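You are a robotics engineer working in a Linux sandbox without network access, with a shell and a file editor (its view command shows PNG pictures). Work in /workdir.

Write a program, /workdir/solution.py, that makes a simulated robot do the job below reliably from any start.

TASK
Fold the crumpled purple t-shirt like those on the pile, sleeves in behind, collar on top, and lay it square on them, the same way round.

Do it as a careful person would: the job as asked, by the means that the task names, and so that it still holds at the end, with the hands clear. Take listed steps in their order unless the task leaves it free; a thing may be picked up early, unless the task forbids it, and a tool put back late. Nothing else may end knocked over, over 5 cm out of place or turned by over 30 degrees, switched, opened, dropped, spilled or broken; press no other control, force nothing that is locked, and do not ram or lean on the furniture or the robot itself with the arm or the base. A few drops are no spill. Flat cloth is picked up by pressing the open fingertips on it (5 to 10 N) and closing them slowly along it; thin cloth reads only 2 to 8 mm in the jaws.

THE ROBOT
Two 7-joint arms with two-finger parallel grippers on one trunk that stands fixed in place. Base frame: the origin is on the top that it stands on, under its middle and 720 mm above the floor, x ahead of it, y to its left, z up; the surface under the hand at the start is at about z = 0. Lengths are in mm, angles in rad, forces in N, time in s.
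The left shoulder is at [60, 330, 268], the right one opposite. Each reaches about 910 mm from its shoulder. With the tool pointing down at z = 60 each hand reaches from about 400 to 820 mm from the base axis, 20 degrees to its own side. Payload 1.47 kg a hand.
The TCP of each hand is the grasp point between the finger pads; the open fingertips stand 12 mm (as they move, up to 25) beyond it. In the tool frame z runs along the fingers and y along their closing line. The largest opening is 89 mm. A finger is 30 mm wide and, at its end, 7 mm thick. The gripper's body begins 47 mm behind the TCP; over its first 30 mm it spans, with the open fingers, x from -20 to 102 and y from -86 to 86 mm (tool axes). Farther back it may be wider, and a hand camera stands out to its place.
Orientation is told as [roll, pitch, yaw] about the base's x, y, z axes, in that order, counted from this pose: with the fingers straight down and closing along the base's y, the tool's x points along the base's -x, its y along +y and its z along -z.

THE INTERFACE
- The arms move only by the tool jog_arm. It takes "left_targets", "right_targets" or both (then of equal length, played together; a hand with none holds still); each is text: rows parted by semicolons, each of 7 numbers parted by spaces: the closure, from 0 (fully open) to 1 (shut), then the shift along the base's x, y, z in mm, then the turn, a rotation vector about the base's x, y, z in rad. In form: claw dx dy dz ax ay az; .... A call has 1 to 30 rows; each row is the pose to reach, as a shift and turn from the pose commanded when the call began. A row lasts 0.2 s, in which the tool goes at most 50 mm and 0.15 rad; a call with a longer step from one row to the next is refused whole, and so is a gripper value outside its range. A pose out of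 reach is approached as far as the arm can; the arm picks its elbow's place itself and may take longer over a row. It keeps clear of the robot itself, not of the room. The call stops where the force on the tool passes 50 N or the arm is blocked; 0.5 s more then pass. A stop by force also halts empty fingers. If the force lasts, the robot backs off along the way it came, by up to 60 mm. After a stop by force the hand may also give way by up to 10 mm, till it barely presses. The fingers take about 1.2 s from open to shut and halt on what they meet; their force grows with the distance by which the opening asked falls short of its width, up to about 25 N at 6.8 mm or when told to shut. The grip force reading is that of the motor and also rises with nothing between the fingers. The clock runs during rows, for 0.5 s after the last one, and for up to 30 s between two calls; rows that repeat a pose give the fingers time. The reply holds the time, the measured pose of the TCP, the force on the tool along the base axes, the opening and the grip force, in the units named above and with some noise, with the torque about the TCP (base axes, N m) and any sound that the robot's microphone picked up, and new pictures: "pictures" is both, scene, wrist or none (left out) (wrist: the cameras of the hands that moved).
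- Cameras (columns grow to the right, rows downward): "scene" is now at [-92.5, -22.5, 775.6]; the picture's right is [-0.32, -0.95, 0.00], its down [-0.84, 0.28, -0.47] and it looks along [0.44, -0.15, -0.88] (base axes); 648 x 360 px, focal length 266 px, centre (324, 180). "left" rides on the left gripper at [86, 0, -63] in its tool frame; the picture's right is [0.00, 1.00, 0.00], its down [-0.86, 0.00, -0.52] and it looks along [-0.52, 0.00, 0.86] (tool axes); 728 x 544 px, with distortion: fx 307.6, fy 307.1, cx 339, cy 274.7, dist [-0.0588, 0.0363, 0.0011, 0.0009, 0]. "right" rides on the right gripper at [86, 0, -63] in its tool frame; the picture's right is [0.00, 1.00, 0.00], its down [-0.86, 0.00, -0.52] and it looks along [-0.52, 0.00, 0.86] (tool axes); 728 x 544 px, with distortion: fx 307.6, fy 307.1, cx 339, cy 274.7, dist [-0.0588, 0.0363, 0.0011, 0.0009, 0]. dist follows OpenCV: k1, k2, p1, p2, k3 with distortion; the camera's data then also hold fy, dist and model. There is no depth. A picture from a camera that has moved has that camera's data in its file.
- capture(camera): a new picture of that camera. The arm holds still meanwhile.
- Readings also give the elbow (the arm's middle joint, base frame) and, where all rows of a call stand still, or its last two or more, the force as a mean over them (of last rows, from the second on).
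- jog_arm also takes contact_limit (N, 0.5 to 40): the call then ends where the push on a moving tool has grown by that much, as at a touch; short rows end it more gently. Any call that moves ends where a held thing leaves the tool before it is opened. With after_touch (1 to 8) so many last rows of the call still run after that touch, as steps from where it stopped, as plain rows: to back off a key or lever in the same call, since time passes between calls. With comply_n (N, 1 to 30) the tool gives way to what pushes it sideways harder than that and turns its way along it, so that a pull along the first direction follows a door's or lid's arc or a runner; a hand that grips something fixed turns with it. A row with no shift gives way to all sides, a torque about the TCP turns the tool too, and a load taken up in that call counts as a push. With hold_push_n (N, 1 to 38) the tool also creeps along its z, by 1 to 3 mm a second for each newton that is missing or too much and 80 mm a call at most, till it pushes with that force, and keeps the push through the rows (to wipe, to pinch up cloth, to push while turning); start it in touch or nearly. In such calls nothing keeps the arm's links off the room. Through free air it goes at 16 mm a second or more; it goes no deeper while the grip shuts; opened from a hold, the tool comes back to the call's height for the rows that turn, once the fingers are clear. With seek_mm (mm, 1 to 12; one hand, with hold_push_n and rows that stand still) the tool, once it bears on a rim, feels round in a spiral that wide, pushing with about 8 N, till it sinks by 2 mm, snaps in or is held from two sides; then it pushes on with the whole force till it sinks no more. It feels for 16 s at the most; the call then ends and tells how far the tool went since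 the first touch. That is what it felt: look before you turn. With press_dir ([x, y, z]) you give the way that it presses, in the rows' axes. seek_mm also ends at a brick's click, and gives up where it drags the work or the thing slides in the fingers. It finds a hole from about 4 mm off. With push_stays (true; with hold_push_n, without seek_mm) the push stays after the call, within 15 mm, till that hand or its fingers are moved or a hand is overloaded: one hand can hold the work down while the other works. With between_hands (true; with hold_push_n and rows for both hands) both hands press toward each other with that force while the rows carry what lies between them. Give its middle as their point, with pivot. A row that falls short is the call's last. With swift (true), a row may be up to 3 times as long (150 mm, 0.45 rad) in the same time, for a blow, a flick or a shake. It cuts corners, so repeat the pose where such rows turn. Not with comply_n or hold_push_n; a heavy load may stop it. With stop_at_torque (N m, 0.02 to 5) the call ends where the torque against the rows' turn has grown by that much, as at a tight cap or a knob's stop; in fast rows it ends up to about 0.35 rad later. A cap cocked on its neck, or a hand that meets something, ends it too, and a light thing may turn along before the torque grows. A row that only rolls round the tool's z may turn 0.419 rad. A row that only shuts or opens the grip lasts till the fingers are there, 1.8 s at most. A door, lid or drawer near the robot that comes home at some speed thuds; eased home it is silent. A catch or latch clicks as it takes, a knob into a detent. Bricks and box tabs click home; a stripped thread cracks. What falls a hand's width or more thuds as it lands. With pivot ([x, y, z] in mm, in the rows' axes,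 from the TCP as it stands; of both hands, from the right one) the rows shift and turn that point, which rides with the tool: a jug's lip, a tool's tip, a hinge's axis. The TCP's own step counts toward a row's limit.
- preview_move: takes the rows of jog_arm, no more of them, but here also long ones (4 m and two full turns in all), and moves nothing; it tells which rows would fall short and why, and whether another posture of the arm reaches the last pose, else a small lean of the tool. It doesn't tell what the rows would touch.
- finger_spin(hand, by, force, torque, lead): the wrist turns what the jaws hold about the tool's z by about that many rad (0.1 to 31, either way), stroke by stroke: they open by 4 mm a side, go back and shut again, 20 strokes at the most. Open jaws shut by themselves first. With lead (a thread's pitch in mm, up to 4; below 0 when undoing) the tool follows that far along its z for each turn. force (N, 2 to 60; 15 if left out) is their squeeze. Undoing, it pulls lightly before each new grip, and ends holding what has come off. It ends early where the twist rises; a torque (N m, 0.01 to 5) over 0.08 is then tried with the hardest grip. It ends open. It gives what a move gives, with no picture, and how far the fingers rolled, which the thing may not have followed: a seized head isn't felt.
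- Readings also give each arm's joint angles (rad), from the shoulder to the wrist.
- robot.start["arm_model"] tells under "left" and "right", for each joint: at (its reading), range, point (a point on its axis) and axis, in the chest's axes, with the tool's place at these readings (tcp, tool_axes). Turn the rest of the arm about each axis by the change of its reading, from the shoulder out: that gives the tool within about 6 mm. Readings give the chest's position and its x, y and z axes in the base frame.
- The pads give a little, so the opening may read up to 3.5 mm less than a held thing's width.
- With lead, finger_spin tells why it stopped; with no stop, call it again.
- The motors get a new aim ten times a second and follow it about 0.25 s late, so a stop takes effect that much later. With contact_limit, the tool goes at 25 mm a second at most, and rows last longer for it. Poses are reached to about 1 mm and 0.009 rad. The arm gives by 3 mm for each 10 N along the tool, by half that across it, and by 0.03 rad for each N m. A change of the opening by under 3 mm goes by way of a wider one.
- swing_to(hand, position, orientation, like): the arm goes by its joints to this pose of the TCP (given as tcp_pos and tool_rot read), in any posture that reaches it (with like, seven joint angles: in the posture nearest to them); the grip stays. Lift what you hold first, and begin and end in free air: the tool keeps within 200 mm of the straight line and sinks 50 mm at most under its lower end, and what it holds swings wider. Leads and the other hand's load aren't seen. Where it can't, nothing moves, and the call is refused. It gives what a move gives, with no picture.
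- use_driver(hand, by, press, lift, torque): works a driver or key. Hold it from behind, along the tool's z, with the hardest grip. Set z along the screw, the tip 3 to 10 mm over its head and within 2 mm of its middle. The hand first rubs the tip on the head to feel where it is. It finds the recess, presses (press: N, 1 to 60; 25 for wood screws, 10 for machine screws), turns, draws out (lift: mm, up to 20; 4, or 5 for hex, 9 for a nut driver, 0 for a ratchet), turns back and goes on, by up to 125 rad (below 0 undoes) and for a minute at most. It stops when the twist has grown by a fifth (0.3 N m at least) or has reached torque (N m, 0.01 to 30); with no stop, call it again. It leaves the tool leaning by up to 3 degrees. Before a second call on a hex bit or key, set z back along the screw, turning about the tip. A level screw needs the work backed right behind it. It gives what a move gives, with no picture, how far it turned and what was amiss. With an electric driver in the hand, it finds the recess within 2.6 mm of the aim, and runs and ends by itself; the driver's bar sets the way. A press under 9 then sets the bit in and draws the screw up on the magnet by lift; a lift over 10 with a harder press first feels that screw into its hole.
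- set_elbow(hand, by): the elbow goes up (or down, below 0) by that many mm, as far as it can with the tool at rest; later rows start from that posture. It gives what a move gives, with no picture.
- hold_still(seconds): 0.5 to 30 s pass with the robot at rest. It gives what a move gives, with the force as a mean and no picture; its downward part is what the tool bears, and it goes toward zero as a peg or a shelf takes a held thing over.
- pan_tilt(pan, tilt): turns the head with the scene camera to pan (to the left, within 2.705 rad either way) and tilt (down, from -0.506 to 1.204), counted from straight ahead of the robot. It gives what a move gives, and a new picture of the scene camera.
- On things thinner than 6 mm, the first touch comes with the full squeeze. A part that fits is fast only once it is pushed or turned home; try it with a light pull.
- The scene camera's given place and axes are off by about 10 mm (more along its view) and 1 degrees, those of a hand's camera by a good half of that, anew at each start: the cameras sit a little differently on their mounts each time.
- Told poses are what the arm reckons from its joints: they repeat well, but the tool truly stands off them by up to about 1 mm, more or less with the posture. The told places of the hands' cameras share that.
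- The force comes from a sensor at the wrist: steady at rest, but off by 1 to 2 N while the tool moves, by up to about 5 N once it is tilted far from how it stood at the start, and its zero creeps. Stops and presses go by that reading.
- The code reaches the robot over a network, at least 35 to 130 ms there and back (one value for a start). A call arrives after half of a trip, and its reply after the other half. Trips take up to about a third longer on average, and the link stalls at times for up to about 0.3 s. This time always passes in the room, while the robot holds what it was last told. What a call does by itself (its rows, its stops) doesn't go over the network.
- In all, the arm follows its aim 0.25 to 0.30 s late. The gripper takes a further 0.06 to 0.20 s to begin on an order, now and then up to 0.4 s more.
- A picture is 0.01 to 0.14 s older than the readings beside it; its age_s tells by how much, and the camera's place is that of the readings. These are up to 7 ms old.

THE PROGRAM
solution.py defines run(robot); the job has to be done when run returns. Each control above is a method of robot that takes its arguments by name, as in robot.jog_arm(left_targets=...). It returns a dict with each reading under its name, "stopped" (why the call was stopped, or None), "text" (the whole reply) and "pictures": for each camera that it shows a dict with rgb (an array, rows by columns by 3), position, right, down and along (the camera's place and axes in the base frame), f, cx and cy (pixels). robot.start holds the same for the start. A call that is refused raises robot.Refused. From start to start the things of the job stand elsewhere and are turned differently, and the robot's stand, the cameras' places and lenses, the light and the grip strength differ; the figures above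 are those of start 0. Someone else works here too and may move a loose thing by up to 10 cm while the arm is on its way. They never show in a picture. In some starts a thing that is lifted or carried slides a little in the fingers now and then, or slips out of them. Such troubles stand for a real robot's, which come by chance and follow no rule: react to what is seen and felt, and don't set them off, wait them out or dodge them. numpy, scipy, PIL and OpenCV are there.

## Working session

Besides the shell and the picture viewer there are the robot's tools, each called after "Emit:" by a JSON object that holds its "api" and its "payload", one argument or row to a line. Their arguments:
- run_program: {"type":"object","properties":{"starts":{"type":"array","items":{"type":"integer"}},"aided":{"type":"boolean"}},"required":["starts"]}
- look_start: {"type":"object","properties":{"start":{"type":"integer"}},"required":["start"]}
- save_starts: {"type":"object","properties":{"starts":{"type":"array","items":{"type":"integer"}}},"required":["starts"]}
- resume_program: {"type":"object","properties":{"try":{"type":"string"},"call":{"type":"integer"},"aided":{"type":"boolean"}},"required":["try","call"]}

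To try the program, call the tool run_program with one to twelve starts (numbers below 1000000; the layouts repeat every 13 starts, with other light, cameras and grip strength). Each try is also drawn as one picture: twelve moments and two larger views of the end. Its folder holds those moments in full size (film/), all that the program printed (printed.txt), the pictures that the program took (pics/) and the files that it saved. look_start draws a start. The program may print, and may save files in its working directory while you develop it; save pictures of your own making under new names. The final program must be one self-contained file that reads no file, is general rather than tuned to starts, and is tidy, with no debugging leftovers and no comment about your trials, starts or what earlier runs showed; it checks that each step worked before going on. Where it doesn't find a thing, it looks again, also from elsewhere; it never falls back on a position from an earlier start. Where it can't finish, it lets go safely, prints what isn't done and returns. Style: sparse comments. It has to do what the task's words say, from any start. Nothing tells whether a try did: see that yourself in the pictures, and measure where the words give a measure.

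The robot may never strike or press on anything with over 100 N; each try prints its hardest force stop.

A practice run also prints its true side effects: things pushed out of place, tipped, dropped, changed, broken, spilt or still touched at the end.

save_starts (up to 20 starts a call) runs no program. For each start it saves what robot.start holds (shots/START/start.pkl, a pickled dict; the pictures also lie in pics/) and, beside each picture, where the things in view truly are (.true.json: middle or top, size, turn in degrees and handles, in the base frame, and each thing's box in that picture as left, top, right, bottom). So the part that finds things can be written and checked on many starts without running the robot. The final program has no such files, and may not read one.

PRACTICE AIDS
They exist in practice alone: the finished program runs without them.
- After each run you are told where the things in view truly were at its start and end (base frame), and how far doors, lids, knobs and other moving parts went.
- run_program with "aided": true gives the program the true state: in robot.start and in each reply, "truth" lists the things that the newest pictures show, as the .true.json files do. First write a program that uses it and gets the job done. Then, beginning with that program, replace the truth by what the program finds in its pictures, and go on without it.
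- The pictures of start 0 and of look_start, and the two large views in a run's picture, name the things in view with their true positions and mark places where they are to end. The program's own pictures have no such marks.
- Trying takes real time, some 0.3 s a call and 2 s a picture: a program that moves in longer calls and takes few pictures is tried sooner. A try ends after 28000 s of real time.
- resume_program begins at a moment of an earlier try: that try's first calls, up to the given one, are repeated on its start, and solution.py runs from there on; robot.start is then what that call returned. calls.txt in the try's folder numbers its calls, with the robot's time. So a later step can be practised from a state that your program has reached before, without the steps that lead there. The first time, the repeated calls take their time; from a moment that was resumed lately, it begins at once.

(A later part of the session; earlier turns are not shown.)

View /workdir/v/a.png

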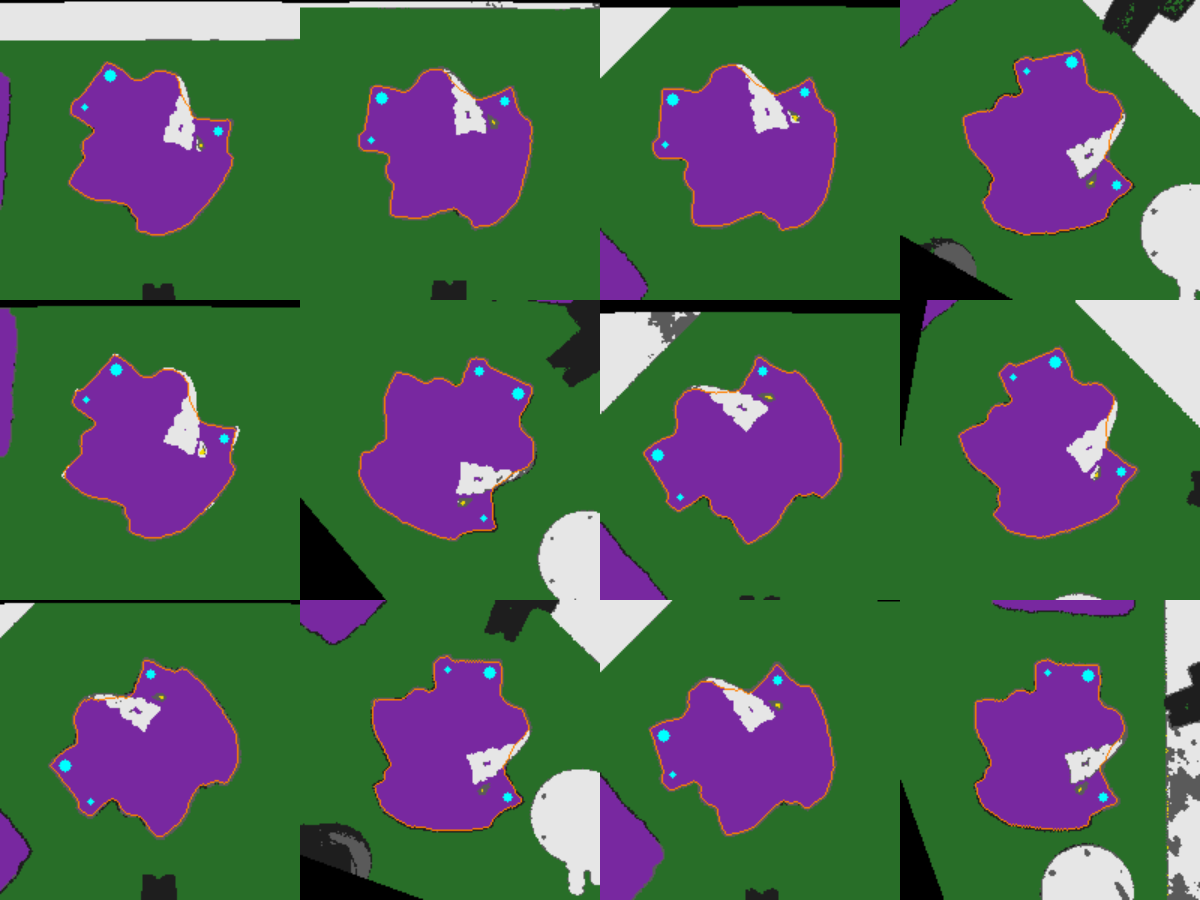

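View /workdir/v/b.png

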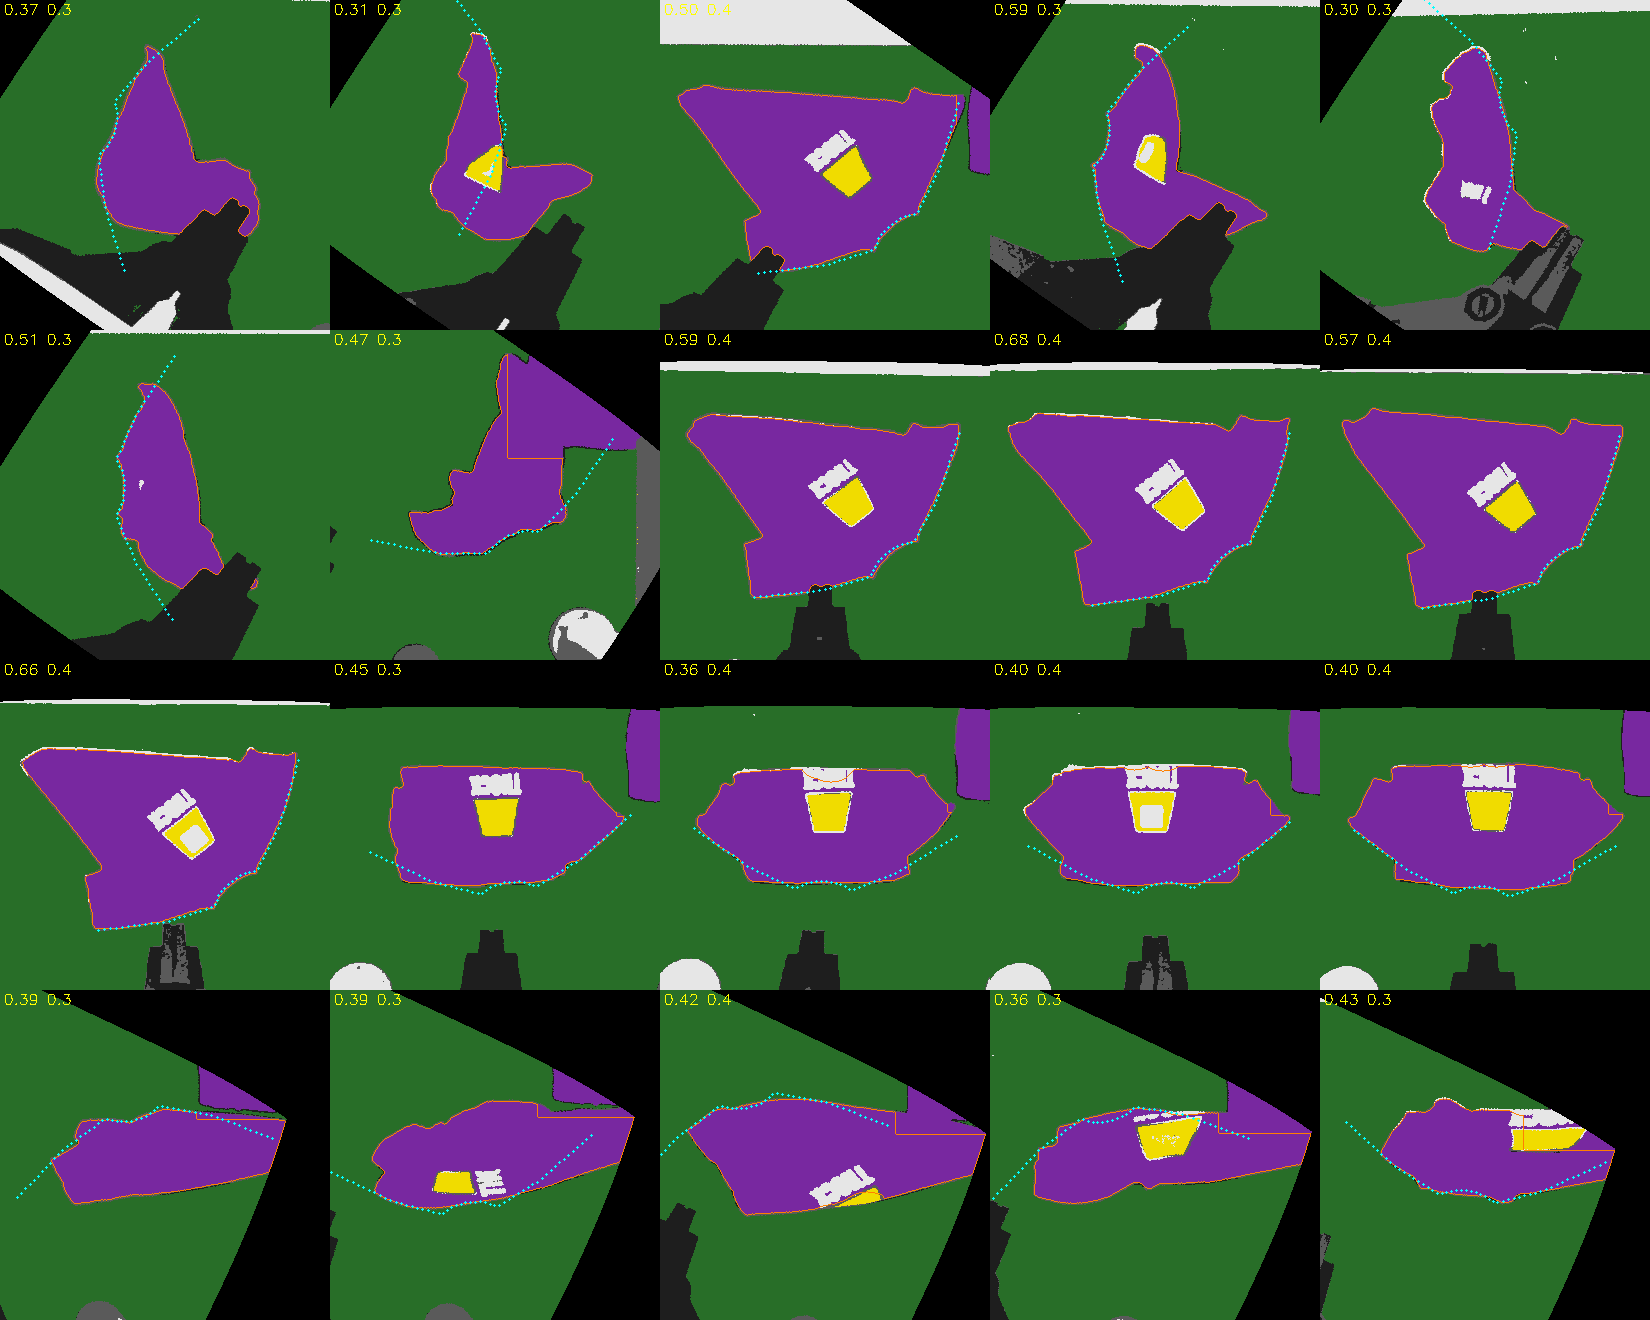

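```bash
cd /workdir && ls && wc -l src/*.py *.py && cat src/a_arm.py
```

```text
dev
dry5.py
dry7.py
dry8.py
dry9.py
fake.py
mont.py
pics
runs
shots
solution.py
src
start0
summ.sh
t1.py
tcal.py
tools.py
tsee.py
tv.py
v
  280 src/a_arm.py
  224 src/b_see.py
   33 src/p1.py
   35 src/z_dbg.py
   16 dry5.py
   18 dry7.py
   13 dry8.py
    8 dry9.py
   26 fake.py
   14 mont.py
  348 solution.py
   22 t1.py
   32 tcal.py
   24 tools.py
   23 tsee.py
   14 tv.py
 1130 total
"""Spreads a crumpled t-shirt, folds it in half, then folds its sides under while laying it on the pile."""
import itertools

import cv2
import numpy as np
from scipy.spatial.transform import Rotation

HANDS = ('left', 'right')
LEFT, RIGHT = 0, 1
BOTH = (LEFT, RIGHT)
SIDES = np.array([1.0, -1.0])
SHOULDERS = np.array([[60.0, 330, 268], [60, -330, 268]])
TIP, WRIST, WRIST_OFFSET, UPPER_ARM, FOREARM = 25, 272, 76, 297.7, 351.2
RADII = np.array([65, 65, 60, 70, 55, 55, 60, 50, 48, 40, 40, 32, 25])

# A hand's state: fingertip x, y, z, the bearing of its camera, and the lean (x, y) of its fingers.
ASIDE = np.array([[340, y, 330, 0, 0, 0] for y in (430, -430)], float)


class Failed(Exception):
    pass


def dot(a, b):
    return np.einsum('...i,...i', a, b)


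def norm(a):
    return np.sqrt(dot(a, a))


def unit(a):
    return a / np.maximum(norm(a), 1e-9)[..., None]


def perp(a):
    return a[..., ::-1] * [-1, 1]


def heading(angle):
    return np.stack([np.cos(angle), np.sin(angle)], -1)


def bearing(a):
    return np.arctan2(a[..., 1], a[..., 0])


def wrap(angle):
    return (angle + np.pi) % (2 * np.pi) - np.pi


def join(*parts):
    """Stacks arrays side by side along their last axis, broadcasting the others."""
    parts = [np.atleast_1d(p) for p in parts]
    shape = np.broadcast_shapes(*(p.shape[:-1] for p in parts))
    return np.concatenate([np.broadcast_to(p, shape + p.shape[-1:]) for p in parts], -1, dtype=float)


def column(a):
    return np.asarray(a)[..., None]


def excess(value, easy, limit):
    """0 up to easy, 1 at the limit."""
    return np.maximum((value - easy) / (limit - easy), 0) ** 2


def turn_about(axis, a, b):
    return np.arctan2(dot(np.cross(a, b), axis), dot(a, b))


class Arm:
    """Elbow-up postures of one arm for an array of states; the fingers lean further where the reach needs it."""

    def __init__(self, hand, state):
        tip, lean = state[..., :3], state[..., 4:]
        shoulder = SHOULDERS[hand]
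        out = unit((tip - shoulder)[..., :2])
        for i in range(7):
            angle = column(norm(lean))
            z = join(lean * np.sinc(angle / np.pi), -np.cos(angle))
            wrist = tip - shoulder - WRIST * z
            u = join(-z[..., 2:] * out, column(dot(z[..., :2], out)))
            radius = dot(wrist[..., :2], out)
            if i < 6:
                more = np.maximum(norm(wrist - WRIST_OFFSET * u) - 585, 0) - np.maximum(220 - radius, 0)
                lean = lean + out * column(np.clip(more / 260, -0.3, 0.3))
        for _ in range(3):
            joint = wrist - WRIST_OFFSET * u
            reach, radial = norm(joint), unit(joint[..., :2])
            pitch = np.arctan2(norm(joint[..., :2]), joint[..., 2])
            upper, fore = (np.arccos(np.clip((a * a + reach ** 2 - b * b) / (2 * a * reach), -1, 1))
                           for a, b in ((UPPER_ARM, FOREARM), (FOREARM, UPPER_ARM)))
            upper, fore = pitch - upper, pitch + fore + 0.2225
            f = join(radial * column(np.sin(fore)), column(np.cos(fore)))
            u = unit(f - z * column(dot(f, z)))
        x = join(heading(state[..., 3]), 0)
        x = x - column(dot(x, z) / (1 - z[..., 2])) * (z - [0, 0, 1])
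        y = np.cross(z, x)
        twist = turn_about(f, join(perp(radial), 0), np.cross(f, z))
        bend, roll = np.arccos(np.clip(dot(f, z), -1, 1)), turn_about(z, u, x)
        sign = -SIDES[hand]
        self.joints = np.stack([sign * bearing(radial), upper - 0.1773, 0 * bend, fore - upper + 0.1773,
                                sign * twist, bend, sign * roll], -1)
        self.tcp, self.axes, self.extra_lean = tip - TIP * z, np.stack([x, y, z], -1), lean - state[..., 4:]
        elbow = UPPER_ARM * join(radial * column(np.sin(upper)), column(np.cos(upper)))
        self.balls = shoulder + np.stack(
            [0 * z - [0, 0, 150], 0 * z, elbow / 2, elbow, joint - 235 * f, joint - 120 * f, joint, wrist + 30 * z,
             wrist + 110 * z, wrist + 165 * z + 35 * y, wrist + 165 * z - 35 * y, wrist + 175 * z + 75 * x,
             wrist + 240 * z], -2)
        pole = (norm(self.balls[..., 3:, :2]) - RADII[3:]).min(-1) - 55
        self.strain = (excess(reach, 590, 635) + excess(radius, 215, 175) + excess(np.abs(roll), 2.4, 2.9)
                       + excess(bend, 0.55, 0.2) + excess(np.abs(twist), 1.2, 2.2) + excess(pole, 45, 5)
                       + excess(norm(self.extra_lean), 0, 2.0))


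def clash(left, right):
    gaps = [(norm(right.balls - left.balls[..., i:i + 1, :]) - RADII).min(-1) - r for i, r in enumerate(RADII)]
    return excess(np.min(gaps, 0), 55, 8)


def axis_of(left, right):
    """Bearing from the right hand to the left, on the branch where the arms don't cross."""
    return wrap(bearing(left - right) - np.pi / 2) + np.pi / 2


def two(left, right, z, cameras, lean=(0, 0)):
    """States of both hands; cameras are counted from the line between them, and close hands lean apart."""
    axis, span = axis_of(left, right), norm(left - right)
    inward = sum(np.cos(c) * side < -0.5 for c, side in zip(cameras, SIDES))
    apart = column(np.clip((240 + 40 * inward - span) / 450, 0, 0.3)) * heading(axis)
    return np.stack([join(p, column(z), column(axis + c), lean - side * apart)
                     for p, c, side in zip((left, right), cameras, SIDES)], -2)


def one(hand, at, z, camera, lean=(0, 0)):
    """States with one hand at work and the other aside."""
    state = join(at, column(z), column(camera), lean)
    return np.stack([state if h == hand else np.broadcast_to(ASIDE[h], state.shape) for h in BOTH], -2)


def blend(a, b, t, hands):
    """States on the way from a to b; two hands turn together about their middle."""
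    state = a + (b - a) * np.reshape(t, (-1,) + (1,) * max(a.ndim, b.ndim))
    if len(hands) == 2:
        ends = [(k[..., LEFT, :2], k[..., RIGHT, :2]) for k in np.broadcast_arrays(a, b)]
        axis, span = (np.multiply.outer(t, q - p) + p
                      for p, q in ([axis_of(*e) for e in ends], [norm(e[0] - e[1]) for e in ends]))
        half = column(span / 2) * heading(axis)
        state[..., :2] = state[..., :2].mean(-2, keepdims=True) + half[..., None, :] * SIDES[:, None]
    return state


def effort(hands, keys, pinch=True):
    """How hard it is to pass through these states; above about 1 a limit is near."""
    keys = np.broadcast_arrays(*keys)
    path = np.concatenate([keys[0][None]] + [blend(a, b, np.linspace(0, 1, 2 + 2 * (np.abs(a - b).max() > 330))[1:], hands)
                                             for a, b in zip(keys, keys[1:])])
    arms = [Arm(h, path[..., h, :] if h in hands else path[..., h, :].reshape(-1, 6)[0]) for h in BOTH]
    cost = clash(*arms)
    for h in hands:
        arm, state = arms[h], path[..., h, :]
        cost += arm.strain + (state[..., 2] < 75) * excess(norm(arm.extra_lean), 0.1, 0.75)
        cost[1:] += 9 * (np.abs(np.diff(arm.joints[..., 6], axis=0)) > np.pi)
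        if pinch:
            cost[0] += excess(np.abs(arm.axes[0, ..., 2, 1]), 0.03, 0.3)
    return cost.max(0) + 0.3 * cost.mean(0)


def swing_path(hand, a, b, n):
    """States from a to b, round the arm's own base."""
    def polar(s):
        d = s[:2] - SHOULDERS[hand, :2]
        return np.array([norm(d), bearing(d), s[2], wrap(s[3] - bearing(d)), s[4], s[5]])
    p = np.linspace(polar(a), polar(b), n + 1)
    return join(SHOULDERS[hand, :2] + p[:, :1] * heading(p[:, 1]), p[:, 2:3], p[:, 3:4] + p[:, 1:2], p[:, 4:])


class Body:
    """Moves the arms and keeps their newest readings."""
    DOWN = np.diag([-1.0, 1, -1])

    def __init__(self, robot):
        self.robot, self.now = robot, robot.start
        self.claws = [float(np.clip(1 - self.read(h, 'finger_gap') / 89, 0, 1)) for h in BOTH]

    def read(self, hand, name):
        return np.asarray(self.now[f'{HANDS[hand]}_{name}'], float)

    def call(self, name, **arguments):
        try:
            reply = getattr(self.robot, name)(**arguments)
        except self.robot.Refused as refusal:
            raise Failed(f'{name} was refused: {refusal}')
        if 'left_tcp_pos' in reply:
            self.now = reply
        return reply

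    def axes(self, hand):
        return Rotation.from_euler('xyz', self.read(hand, 'tool_rot')).as_matrix() @ self.DOWN

    def state(self):
        rows = []
        for h in BOTH:
            x, _, z = self.axes(h).T
            level = x + x[2] / (1 - z[2]) * (z - [0, 0, 1])
            rows.append([*(self.read(h, 'tcp_pos') + TIP * z), bearing(level),
                         *(unit(z[:2]) * np.arccos(np.clip(-z[2], -1, 1)))])
        return np.array(rows)

    def swing(self, hand, state):
        arm = Arm(hand, state)
        orientation = Rotation.from_matrix(arm.axes @ self.DOWN).as_euler('xyz')
        reply = self.call('swing_to', hand=HANDS[hand], position=arm.tcp.tolist(), orientation=orientation.tolist(),
                          like=np.clip(arm.joints, -3, 3).tolist())
        if reply['stopped']:
            raise Failed(f'a swing was stopped: {reply["stopped"]}')

    def settle(self, hands):
        """Brings the elbows back up where they have drifted."""
        for h, state in enumerate(self.state()):
            if h in hands and abs(self.read(h, 'joint angles')[2]) > 0.3:
                try:
                    self.swing(h, state)
                except Failed:
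                    pass

    def travel(self, goal, detour=True):
        """Takes the empty hands to the goal through free air, one after the other."""
        now = self.state()
        left, right = (Arm(h, swing_path(h, now[h], goal[h], 10)[1:]) for h in BOTH)
        risks = [max(clash(left, Arm(RIGHT, r[RIGHT])).max(), clash(Arm(LEFT, l[LEFT]), right).max())
                 for l, r in ((goal, now), (now, goal))]
        if min(risks) > 0.6 and detour:
            self.travel(ASIDE, False)
            return self.travel(goal, False)
        for h in BOTH if risks[0] <= risks[1] else BOTH[::-1]:
            way = norm(goal[h, :3] - now[h, :3]) + 270 * norm(goal[h, 4:] - now[h, 4:])
            if way > 8 or abs(wrap(goal[h, 3] - now[h, 3])) > 0.05:
                for state in swing_path(h, now[h], goal[h], int(way / 330) + 1)[1:]:
                    self.swing(h, state)

    def jog(self, hands, rows, **options):
        """Plays rows of (closure, tcp, axes) for each hand."""
        base = {h: (self.read(h, 'tcp_pos'), self.axes(h)) for h in hands}
        for first in range(0, len(rows[hands[0]]), 30):
            targets = {}
            for h in hands:
                part, (p0, r0) = rows[h][first:first + 30], base[h]
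                targets[f'{HANDS[h]}_targets'] = ';'.join(
                    ' '.join(f'{v:.4f}' for v in (c, *(p - p0), *Rotation.from_matrix(r @ r0.T).as_rotvec()))
                    for c, p, r in part)
                self.claws[h], base[h] = part[-1][0], part[-1][1:]
            reply = self.call('jog_arm', **targets, **options)
            if reply['stopped']:
                raise Failed(f'a move was stopped: {reply["stopped"]}')
            if 'hold_push_n' not in options and any(norm(self.read(h, 'tcp_pos') - base[h][0]) > 20 for h in hands):
                raise Failed('a move fell short')
        return reply

    def glide(self, hands, keys, claw=None, step=32, rest=0, **options):
        """Moves the hands together through the given states."""
        last, rows = self.state(), {h: [] for h in hands}
        last[:, 3] = keys[0][:, 3] + wrap(last[:, 3] - keys[0][:, 3])
        for key in keys:
            t = np.linspace(0, 1, 41)
            arms = [Arm(h, blend(last, key, t, hands)[:, h]) for h in hands]
            pace = np.max([np.maximum(norm(np.diff(a.tcp, axis=0)) / step,
                                      norm(np.diff(a.axes, axis=0).reshape(-1, 9)) / 0.16) for a in arms], 0)
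            done = np.r_[0, np.cumsum(pace + 1e-6)]
            t = np.interp(np.linspace(0, done[-1], int(done[-1]) + 2)[1:], done, t)
            for h in hands:
                arm = Arm(h, blend(last, key, t, hands)[:, h])
                rows[h] += [(self.claws[h] if claw is None else claw, p, r) for p, r in zip(arm.tcp, arm.axes)]
            last = key
        return self.jog(hands, {h: rows[h] + rows[h][-1:] * rest for h in hands}, **options)

    def grip(self, hands, closures, **options):
        return self.jog(hands, {h: [(c, self.read(h, 'tcp_pos'), self.axes(h)) for c in closures] for h in hands},
                        **options)
```

```bash
cd /workdir && cat src/b_see.py && cat src/p1.py && cat src/z_dbg.py
```

```text
RES, X0, Y0, NX, NY = 2.0, -200.0, -800.0, 600, 850
OTHER, PURPLE, GREEN, YELLOW, PALE, DARK = range(1, 7)
GRID = (np.dstack(np.meshgrid(np.arange(NX), np.arange(NY), indexing='ij')) * RES + [X0, Y0]).astype(np.float32)

# The shirt's pattern: s runs across it, l toward the collar, from the middle of the neck points.
SHOULDER = [(0, -17), (30, -13), (56, 0), (148, -39)]
SLEEVE = [(148, -39), (267, -117), (212, -209)]
HALF_WIDTH, LENGTH, KEYCAP = 174, 467, -143
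PILE_HALF, PILE_TOP = np.array([106.0, 119]), 41


class Pose:
    """A shirt's place on the table, or an array of places."""

    def __init__(self, at, angle):
        self.at, self.angle = np.asarray(at, float), angle
        self.l = heading(angle)
        self.s = -perp(self.l)

    def __call__(self, s, l):
        return self.at + column(s) * self.s + column(l) * self.l

    def local(self, points):
        return (points - self.at) @ np.stack([self.s, self.l], 1)

    def shifted(self, s, l):
        return Pose(self(s, l), self.angle)


def project(pic, points):
    d = points - np.asarray(pic['position'], np.float32)
    x, y, z = (d @ np.asarray(pic[k], np.float32) for k in ('right', 'down', 'along'))
    x, y = x / np.maximum(z, 1), y / np.maximum(z, 1)
    k1, k2, p1, p2, _ = pic.get('dist', [0] * 5)
    r2 = np.minimum(x * x + y * y, 9)
    q = 1 + k1 * r2 + k2 * r2 * r2
    u = pic['f'] * (x * q + 2 * p1 * x * y + p2 * (r2 + 2 * x * x)) + pic['cx']
    v = pic.get('fy', pic['f']) * (y * q + p1 * (r2 + 2 * y * y) + 2 * p2 * x * y) + pic['cy']
    return np.where(column(z > 1), np.stack([u, v], -1), -1e4).astype(np.float32)


def colours(pic):
    rgb = cv2.GaussianBlur(pic['rgb'], (0, 0), 0.8).astype(np.float32) + 6
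    a, b = np.log(rgb[..., 0] / rgb[..., 1]), np.log(rgb[..., 2] / rgb[..., 1])
    out = np.full(a.shape, OTHER, np.uint8)
    out[rgb.max(2) < 75] = DARK
    out[rgb.min(2) > 130] = PALE
    out[(b < -0.2) & (a > -0.03) & (a < -0.4 * b) & (rgb[..., 0] > 140)] = YELLOW
    out[(a < -0.04) & (b < -0.02) & (a + b < -0.15)] = GREEN
    out[(a > 0.06) & (b > 0.18)] = PURPLE
    return out


def tilted(pic, error):
    """The picture with its camera's axes turned by error (rad, about right and down)."""
    turn = Rotation.from_rotvec(error[0] * np.asarray(pic['right']) + error[1] * np.asarray(pic['down']))
    return dict(pic, **{k: turn.apply(np.array(pic[k])) for k in ('right', 'down', 'along')})


def morph(mask, operation, mm):
    size = 2 * int(mm / RES) + 1
    kernel = cv2.getStructuringElement(cv2.MORPH_ELLIPSE, (size, size))
    return cv2.morphologyEx(mask.astype(np.uint8), operation, kernel) > 0


def depth_in(mask):
    """Distance to the mask's edge, negative outside."""
    inside, outside = (cv2.distanceTransform(m.astype(np.uint8), cv2.DIST_L2, 5) for m in (mask, ~mask))
    return RES * (inside - outside)


def pieces(mask, least):
    """Connected parts of at least that area, the largest first."""
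    _, labels, stats, _ = cv2.connectedComponentsWithStats(mask.astype(np.uint8))
    return [labels == i for i in np.argsort(-stats[:, 4]) if i and stats[i, 4] * RES ** 2 > least]


def sample(field, points):
    i = np.clip(np.rint((points[..., 0] - X0) / RES).astype(int), 0, NX - 1)
    j = np.clip(np.rint((points[..., 1] - Y0) / RES).astype(int), 0, NY - 1)
    return field[i, j]


def hull_mask(points):
    mask = np.zeros((NX, NY), np.uint8)
    corners = np.rint((points - [X0, Y0]) / RES).astype(np.int32)[:, ::-1]
    return cv2.fillConvexPoly(mask, cv2.convexHull(np.ascontiguousarray(corners)), 1) > 0


def box(pose, half):
    return pose(half[0] * np.array([1, 1, -1, -1]), half[1] * np.array([1, -1, -1, 1]))


class View:
    """A picture's colours as seen from above, laid out on the level z."""

    def __init__(self, pic, z):
        self.z, self.eye = z, np.asarray(pic['position'])
        uv = project(pic, np.dstack([GRID, np.full((NX, NY), z, np.float32)]))
        self.kind = cv2.remap(colours(pic), uv, None, cv2.INTER_NEAREST)
        self.blind = (self.kind == 0) | morph(self.kind == DARK, cv2.MORPH_OPEN, 6)
        purple = morph(self.kind == PURPLE, cv2.MORPH_OPEN, 2)
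        printed = morph((self.kind == YELLOW) | (self.kind == PALE), cv2.MORPH_CLOSE, 8) & ~self.blind
        self.cloth = morph(purple | (printed & morph(purple, cv2.MORPH_CLOSE, 50)), cv2.MORPH_CLOSE, 6)

    def hide(self, pile):
        """Blanks what the pile covers."""
        foot = box(pile, PILE_HALF + 14)
        top = self.eye[:2] + (foot - self.eye[:2]) * (self.eye[2] - self.z) / (self.eye[2] - PILE_TOP)
        covered = hull_mask(np.vstack([foot, top]))
        self.cloth, self.blind = self.cloth & ~covered, self.blind | covered
        return self

    def field(self):
        return np.where(self.cloth, 1, np.where(self.blind, 0, -1)).astype(np.float32)

    def keycaps(self):
        yellow = morph(morph(self.cloth & (self.kind == YELLOW), cv2.MORPH_OPEN, 2), cv2.MORPH_CLOSE, 30)
        return [GRID[p].mean(0) for p in pieces(yellow, 1500)]


def outline(*parts):
    """Points, outward normals and weights along the right half's polylines and their mirror images."""
    rows = []
    for line, weight in parts:
        for a, b in zip(np.array(line[:-1], float), np.array(line[1:], float)):
            n = int(norm(b - a) / 12) + 1
            rows += [[*(a + (b - a) * (i + 0.5) / n), *perp(unit(b - a)), weight] for i in range(n)]
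    return np.vstack([rows, np.array(rows) * [-1, 1, -1, 1, 1]])


def match(field, shape, guess, span, turn):
    """The pose near the guess at which the shape lies best on the edges of the field, and how well."""
    pose, near_edge = guess, np.abs(depth_in(field > 0)) < 40
    for step, span, turn in ((8.0, span, turn), (2.0, 10, 0.07)):
        soft = cv2.GaussianBlur(field, (0, 0), 0.6 * step / RES + 0.5)
        shifts = np.arange(-span, span + 0.1, step)
        places = pose.at + np.stack(np.meshgrid(shifts, shifts), -1).reshape(-1, 1, 2)
        if span > 60:
            places = places[sample(near_edge, places[:, 0])]
        best = -9
        for angle in pose.angle + np.arange(-turn, turn + 1e-6, step / 150):
            inside, outside = (Pose((0, 0), angle)(*(shape[:, :2] + k * (step + 2) * shape[:, 2:4]).T) for k in (-1, 1))
            score = (sample(soft, places + inside) - sample(soft, places + outside)) @ shape[:, 4] / shape[:, 4].sum() / 2
            if score.max() > best:
                best, found = score.max(), Pose(places[score.argmax(), 0], angle)
        pose = found
    return pose, best


def edge_line(points, across):
    """Slope and height of the line that bounds the points (s, l) from above, in bands about the given s."""
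    tops = np.array([points[np.abs(points[:, 0] - s) < 4, 1].max(initial=-1e4) for s in across])
    good = (np.abs(tops - np.median(tops)) < 25) & (tops > -1e4)
    if good.sum() < 0.6 * len(across):
        raise Failed('an edge of the cloth is not straight')
    return np.polyfit(across[good], tops[good], 1)


def offset(a, b, weight=1.0):
    """The shift that lays view b's cloth on view a's, and the share that still differs."""
    m = 20
    weight = weight * ~(b.blind | morph(a.blind, cv2.MORPH_DILATE, m * RES))
    agree = cv2.matchTemplate(a.field(), (b.field() * weight).astype(np.float32)[m:-m, m:-m], cv2.TM_CCORR)
    shifts = RES * (np.dstack(np.indices(agree.shape)) - m)
    best = np.unravel_index((agree - np.ptp(agree) * norm(shifts) / 1000).argmax(), agree.shape)
    return shifts[best], (1 - agree[best] / max(weight.sum(), 1)) / 2


def mount_error(first, second):
    """A hand camera's tilt on its mount, from two pictures taken at one spot with the hand turned half round."""
    error = np.zeros(2)
    height, right = first['position'][2], unit(np.asarray(first['right'])[:2])
    for _ in range(3):
        shift = offset(*(View(tilted(pic, error), 15) for pic in (first, second)))[0]
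        error += 0.8 * np.array([shift @ perp(right), shift @ right]) * -1 / (2 * height)
    return error if norm(error) < 0.06 else np.zeros(2)


def find_pile(view):
    """The pile's pose and the quality of the fit: a rectangle about a keycap, its lettering away from the collar."""
    shape = outline(([(0, 108), (75, 105)], 1), ([(102, 80), (96, -85)], 1), ([(70, -110), (0, -113)], 1))
    best = (None, 0)
    for key in view.keycaps():
        distance = norm(GRID - key)
        letters = view.cloth & (view.kind != PURPLE) & (distance > 58) & (distance < 100)
        if letters.sum() > 50:
            guess = Pose(key, bearing(key - GRID[letters].mean(0))).shifted(0, 28)
            best = max(best, match(view.field(), shape, guess, 24, 0.3), key=lambda fit: fit[1])
    return best


def find_shoulders(view):
    """The pose of a shirt whose shoulders lie open, and the quality of the fit."""
    points = GRID[view.cloth]
    guess = Pose((points.min(0) + points.max(0)) / 2, 0)
    return match(view.field(), outline((SHOULDER, 2), (SLEEVE[:2], 1)), guess, np.ptp(points, axis=0).max() / 2, np.pi)


def hull_of(points):
    return cv2.convexHull(points)[:, 0]


def pinch_point(points, corner):
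    return points[norm(points - corner) < 34].mean(0).astype(float)


def longest_chord(points):
    hull = hull_of(points)
    lengths = norm(hull[:, None] - hull)
    return [pinch_point(points, hull[i]) for i in np.unravel_index(lengths.argmax(), lengths.shape)]


def loose_ends(points):
    """Places to pinch on the outline, the thinnest and most outlying first."""
    middle = points.mean(0)
    rank = sorted(hull_of(points), key=lambda p: (norm(points - p) < 45).sum() * RES ** 2 / 25 - norm(p - middle))
    ends = []
    for p in rank:
        if all(norm(p - q) > 70 for q in ends):
            ends.append(p)
    return [pinch_point(points, p) for p in ends]

def viewpoint(points, z, height, avoid=None):
    """The hand and the states from which its camera sees these points best."""
    middle = (points.min(0) + points.max(0)) / 2
    camera, slant = (g.ravel() for g in np.meshgrid(np.arange(36) * np.pi / 18, (0, 0.2, 0.4, 0.6)))
    ahead, lean = heading(camera), 0.26 + slant
    back = height * np.tan(slant) + 86 * np.cos(lean) - 88 * np.sin(lean)
    level = z + height - 86 * np.sin(lean) - 88 * np.cos(lean)
    cost = excess(np.abs((points - middle) @ ahead.T).max(0) / height, 0.3, 0.55) + slant
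    if avoid is not None:
        cost = cost + 2 * (np.cos(camera - avoid) > 0.3)
    choices = []
    for h in BOTH:
        state = one(h, middle - column(back) * ahead, level, camera, column(lean) * ahead)
        total = cost + effort((h,), [state], False) + excess(norm(Arm(h, state[:, h]).extra_lean), 0, 0.15)
        total += norm(middle - SHOULDERS[h, :2]) / 2000
        choices.append((total.min(), h, state[total.argmin()]))
    print('view', [round(c[0],2) for c in choices])
    return min(choices, key=lambda c: c[0])[1:]

def run(robot):
    b = Body(robot)
    b.travel(ASIDE); b.grip(BOTH, [1], pictures='wrist')
    for pan in (0.7, 0, -0.7): b.call('pan_tilt', pan=pan, tilt=1.0)
    def look(p, z, height, avoid=None):
        h, s = viewpoint(np.array(p, float).reshape(-1, 2), z, height, avoid); b.travel(s); r = b.call('capture', camera=HANDS[h]); print('LOOK', p, h, s[h], r.keys()); return s[h, 3]
    for p in ((400, 330), (400, -330)): look(p, 0, 540)
    P = [t for t in SPY.truth if t['name'].startswith('folded')]
    import pickle
    c = {0:(349,256),6:(349,256),1:(449,256),4:(549,256),2:(278,427),7:(278,569),11:(278,569),9:(349,498),3:(427,75),10:(427,5),8:(569,-66),5:(505,-249),12:(555,-299)}[int(_os.getcwd().split('start')[-1])%13]
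    a = look(c, 40, 330); look(c, 40, 330, a)
    c = [t for t in robot.start['truth'] if t['name']=='purple t-shirt'][0]['centre'][:2]
    look(c, 0, 400); b.travel(ASIDE)


import os as _os, re as _re, time as _time, traceback as _tb
_LOG = open('log.txt', 'w')
np.set_printoptions(precision=2, suppress=True, linewidth=200)
def print(*a, **k):
    _LOG.write(' '.join(str(x) for x in a) + '\n'); _LOG.flush()
class _Spy:
    def __init__(s, r): s.r, s.start, s.Refused, s.n, s.truth = r, r.start, r.Refused, 0, r.start.get('truth')
    def __getattr__(s, name):
        def f(**k):
            t = _time.time()
            try: l = getattr(s.r, name)(**k)
            except s.Refused as e:
                print('   !! refused', name, e, {a: np.round(b, 2).tolist() for a, b in k.items() if isinstance(b, list)}); raise
            s.n += 1
            if 'left_tcp_pos' in l:
                print(f"#{s.n} {name} real {_time.time()-t:.0f} t={l['time']}", *[f"{h[0].upper()} {l[h+'_tcp_pos']} g{l[h+'_finger_gap']} F{l[h+'_wrist_force']} q3={l[h+'_joint angles'][2]:.2f} q7={l[h+'_joint angles'][6]:.2f}" for h in HANDS], l.get('stopped') or '')
            extra = [x for x in l['text'].split('\n') if x and not _re.match(r'(time|(left|right)_(tcp|tool|wrist|ft|finger|grip|joint|elbow|mean)|chest|head pan|stopped in|(left|right) joints allow)', x)]
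            if extra: print('   >>', ' | '.join(extra)[:400])
            if l.get('truth'):
                s.truth = l['truth']
                if l.get('pictures'):
                    for t in l['truth']:
                        if t['name'] == 'purple t-shirt': print('   truth', {a: t[a] for a in ('own_corners', 'neck', 'lies_open', 'top_z', 'corners')})
                        elif t['name'].startswith('folded'): print('   truth pile', t['centre'], t['yaw'])
            return l
        return f
_run = run
def run(robot):
    global SPY
    SPY = _Spy(robot)
    try: _run(SPY)
    except Exception: print(_tb.format_exc())
    print('cpu', _time.process_time())
```

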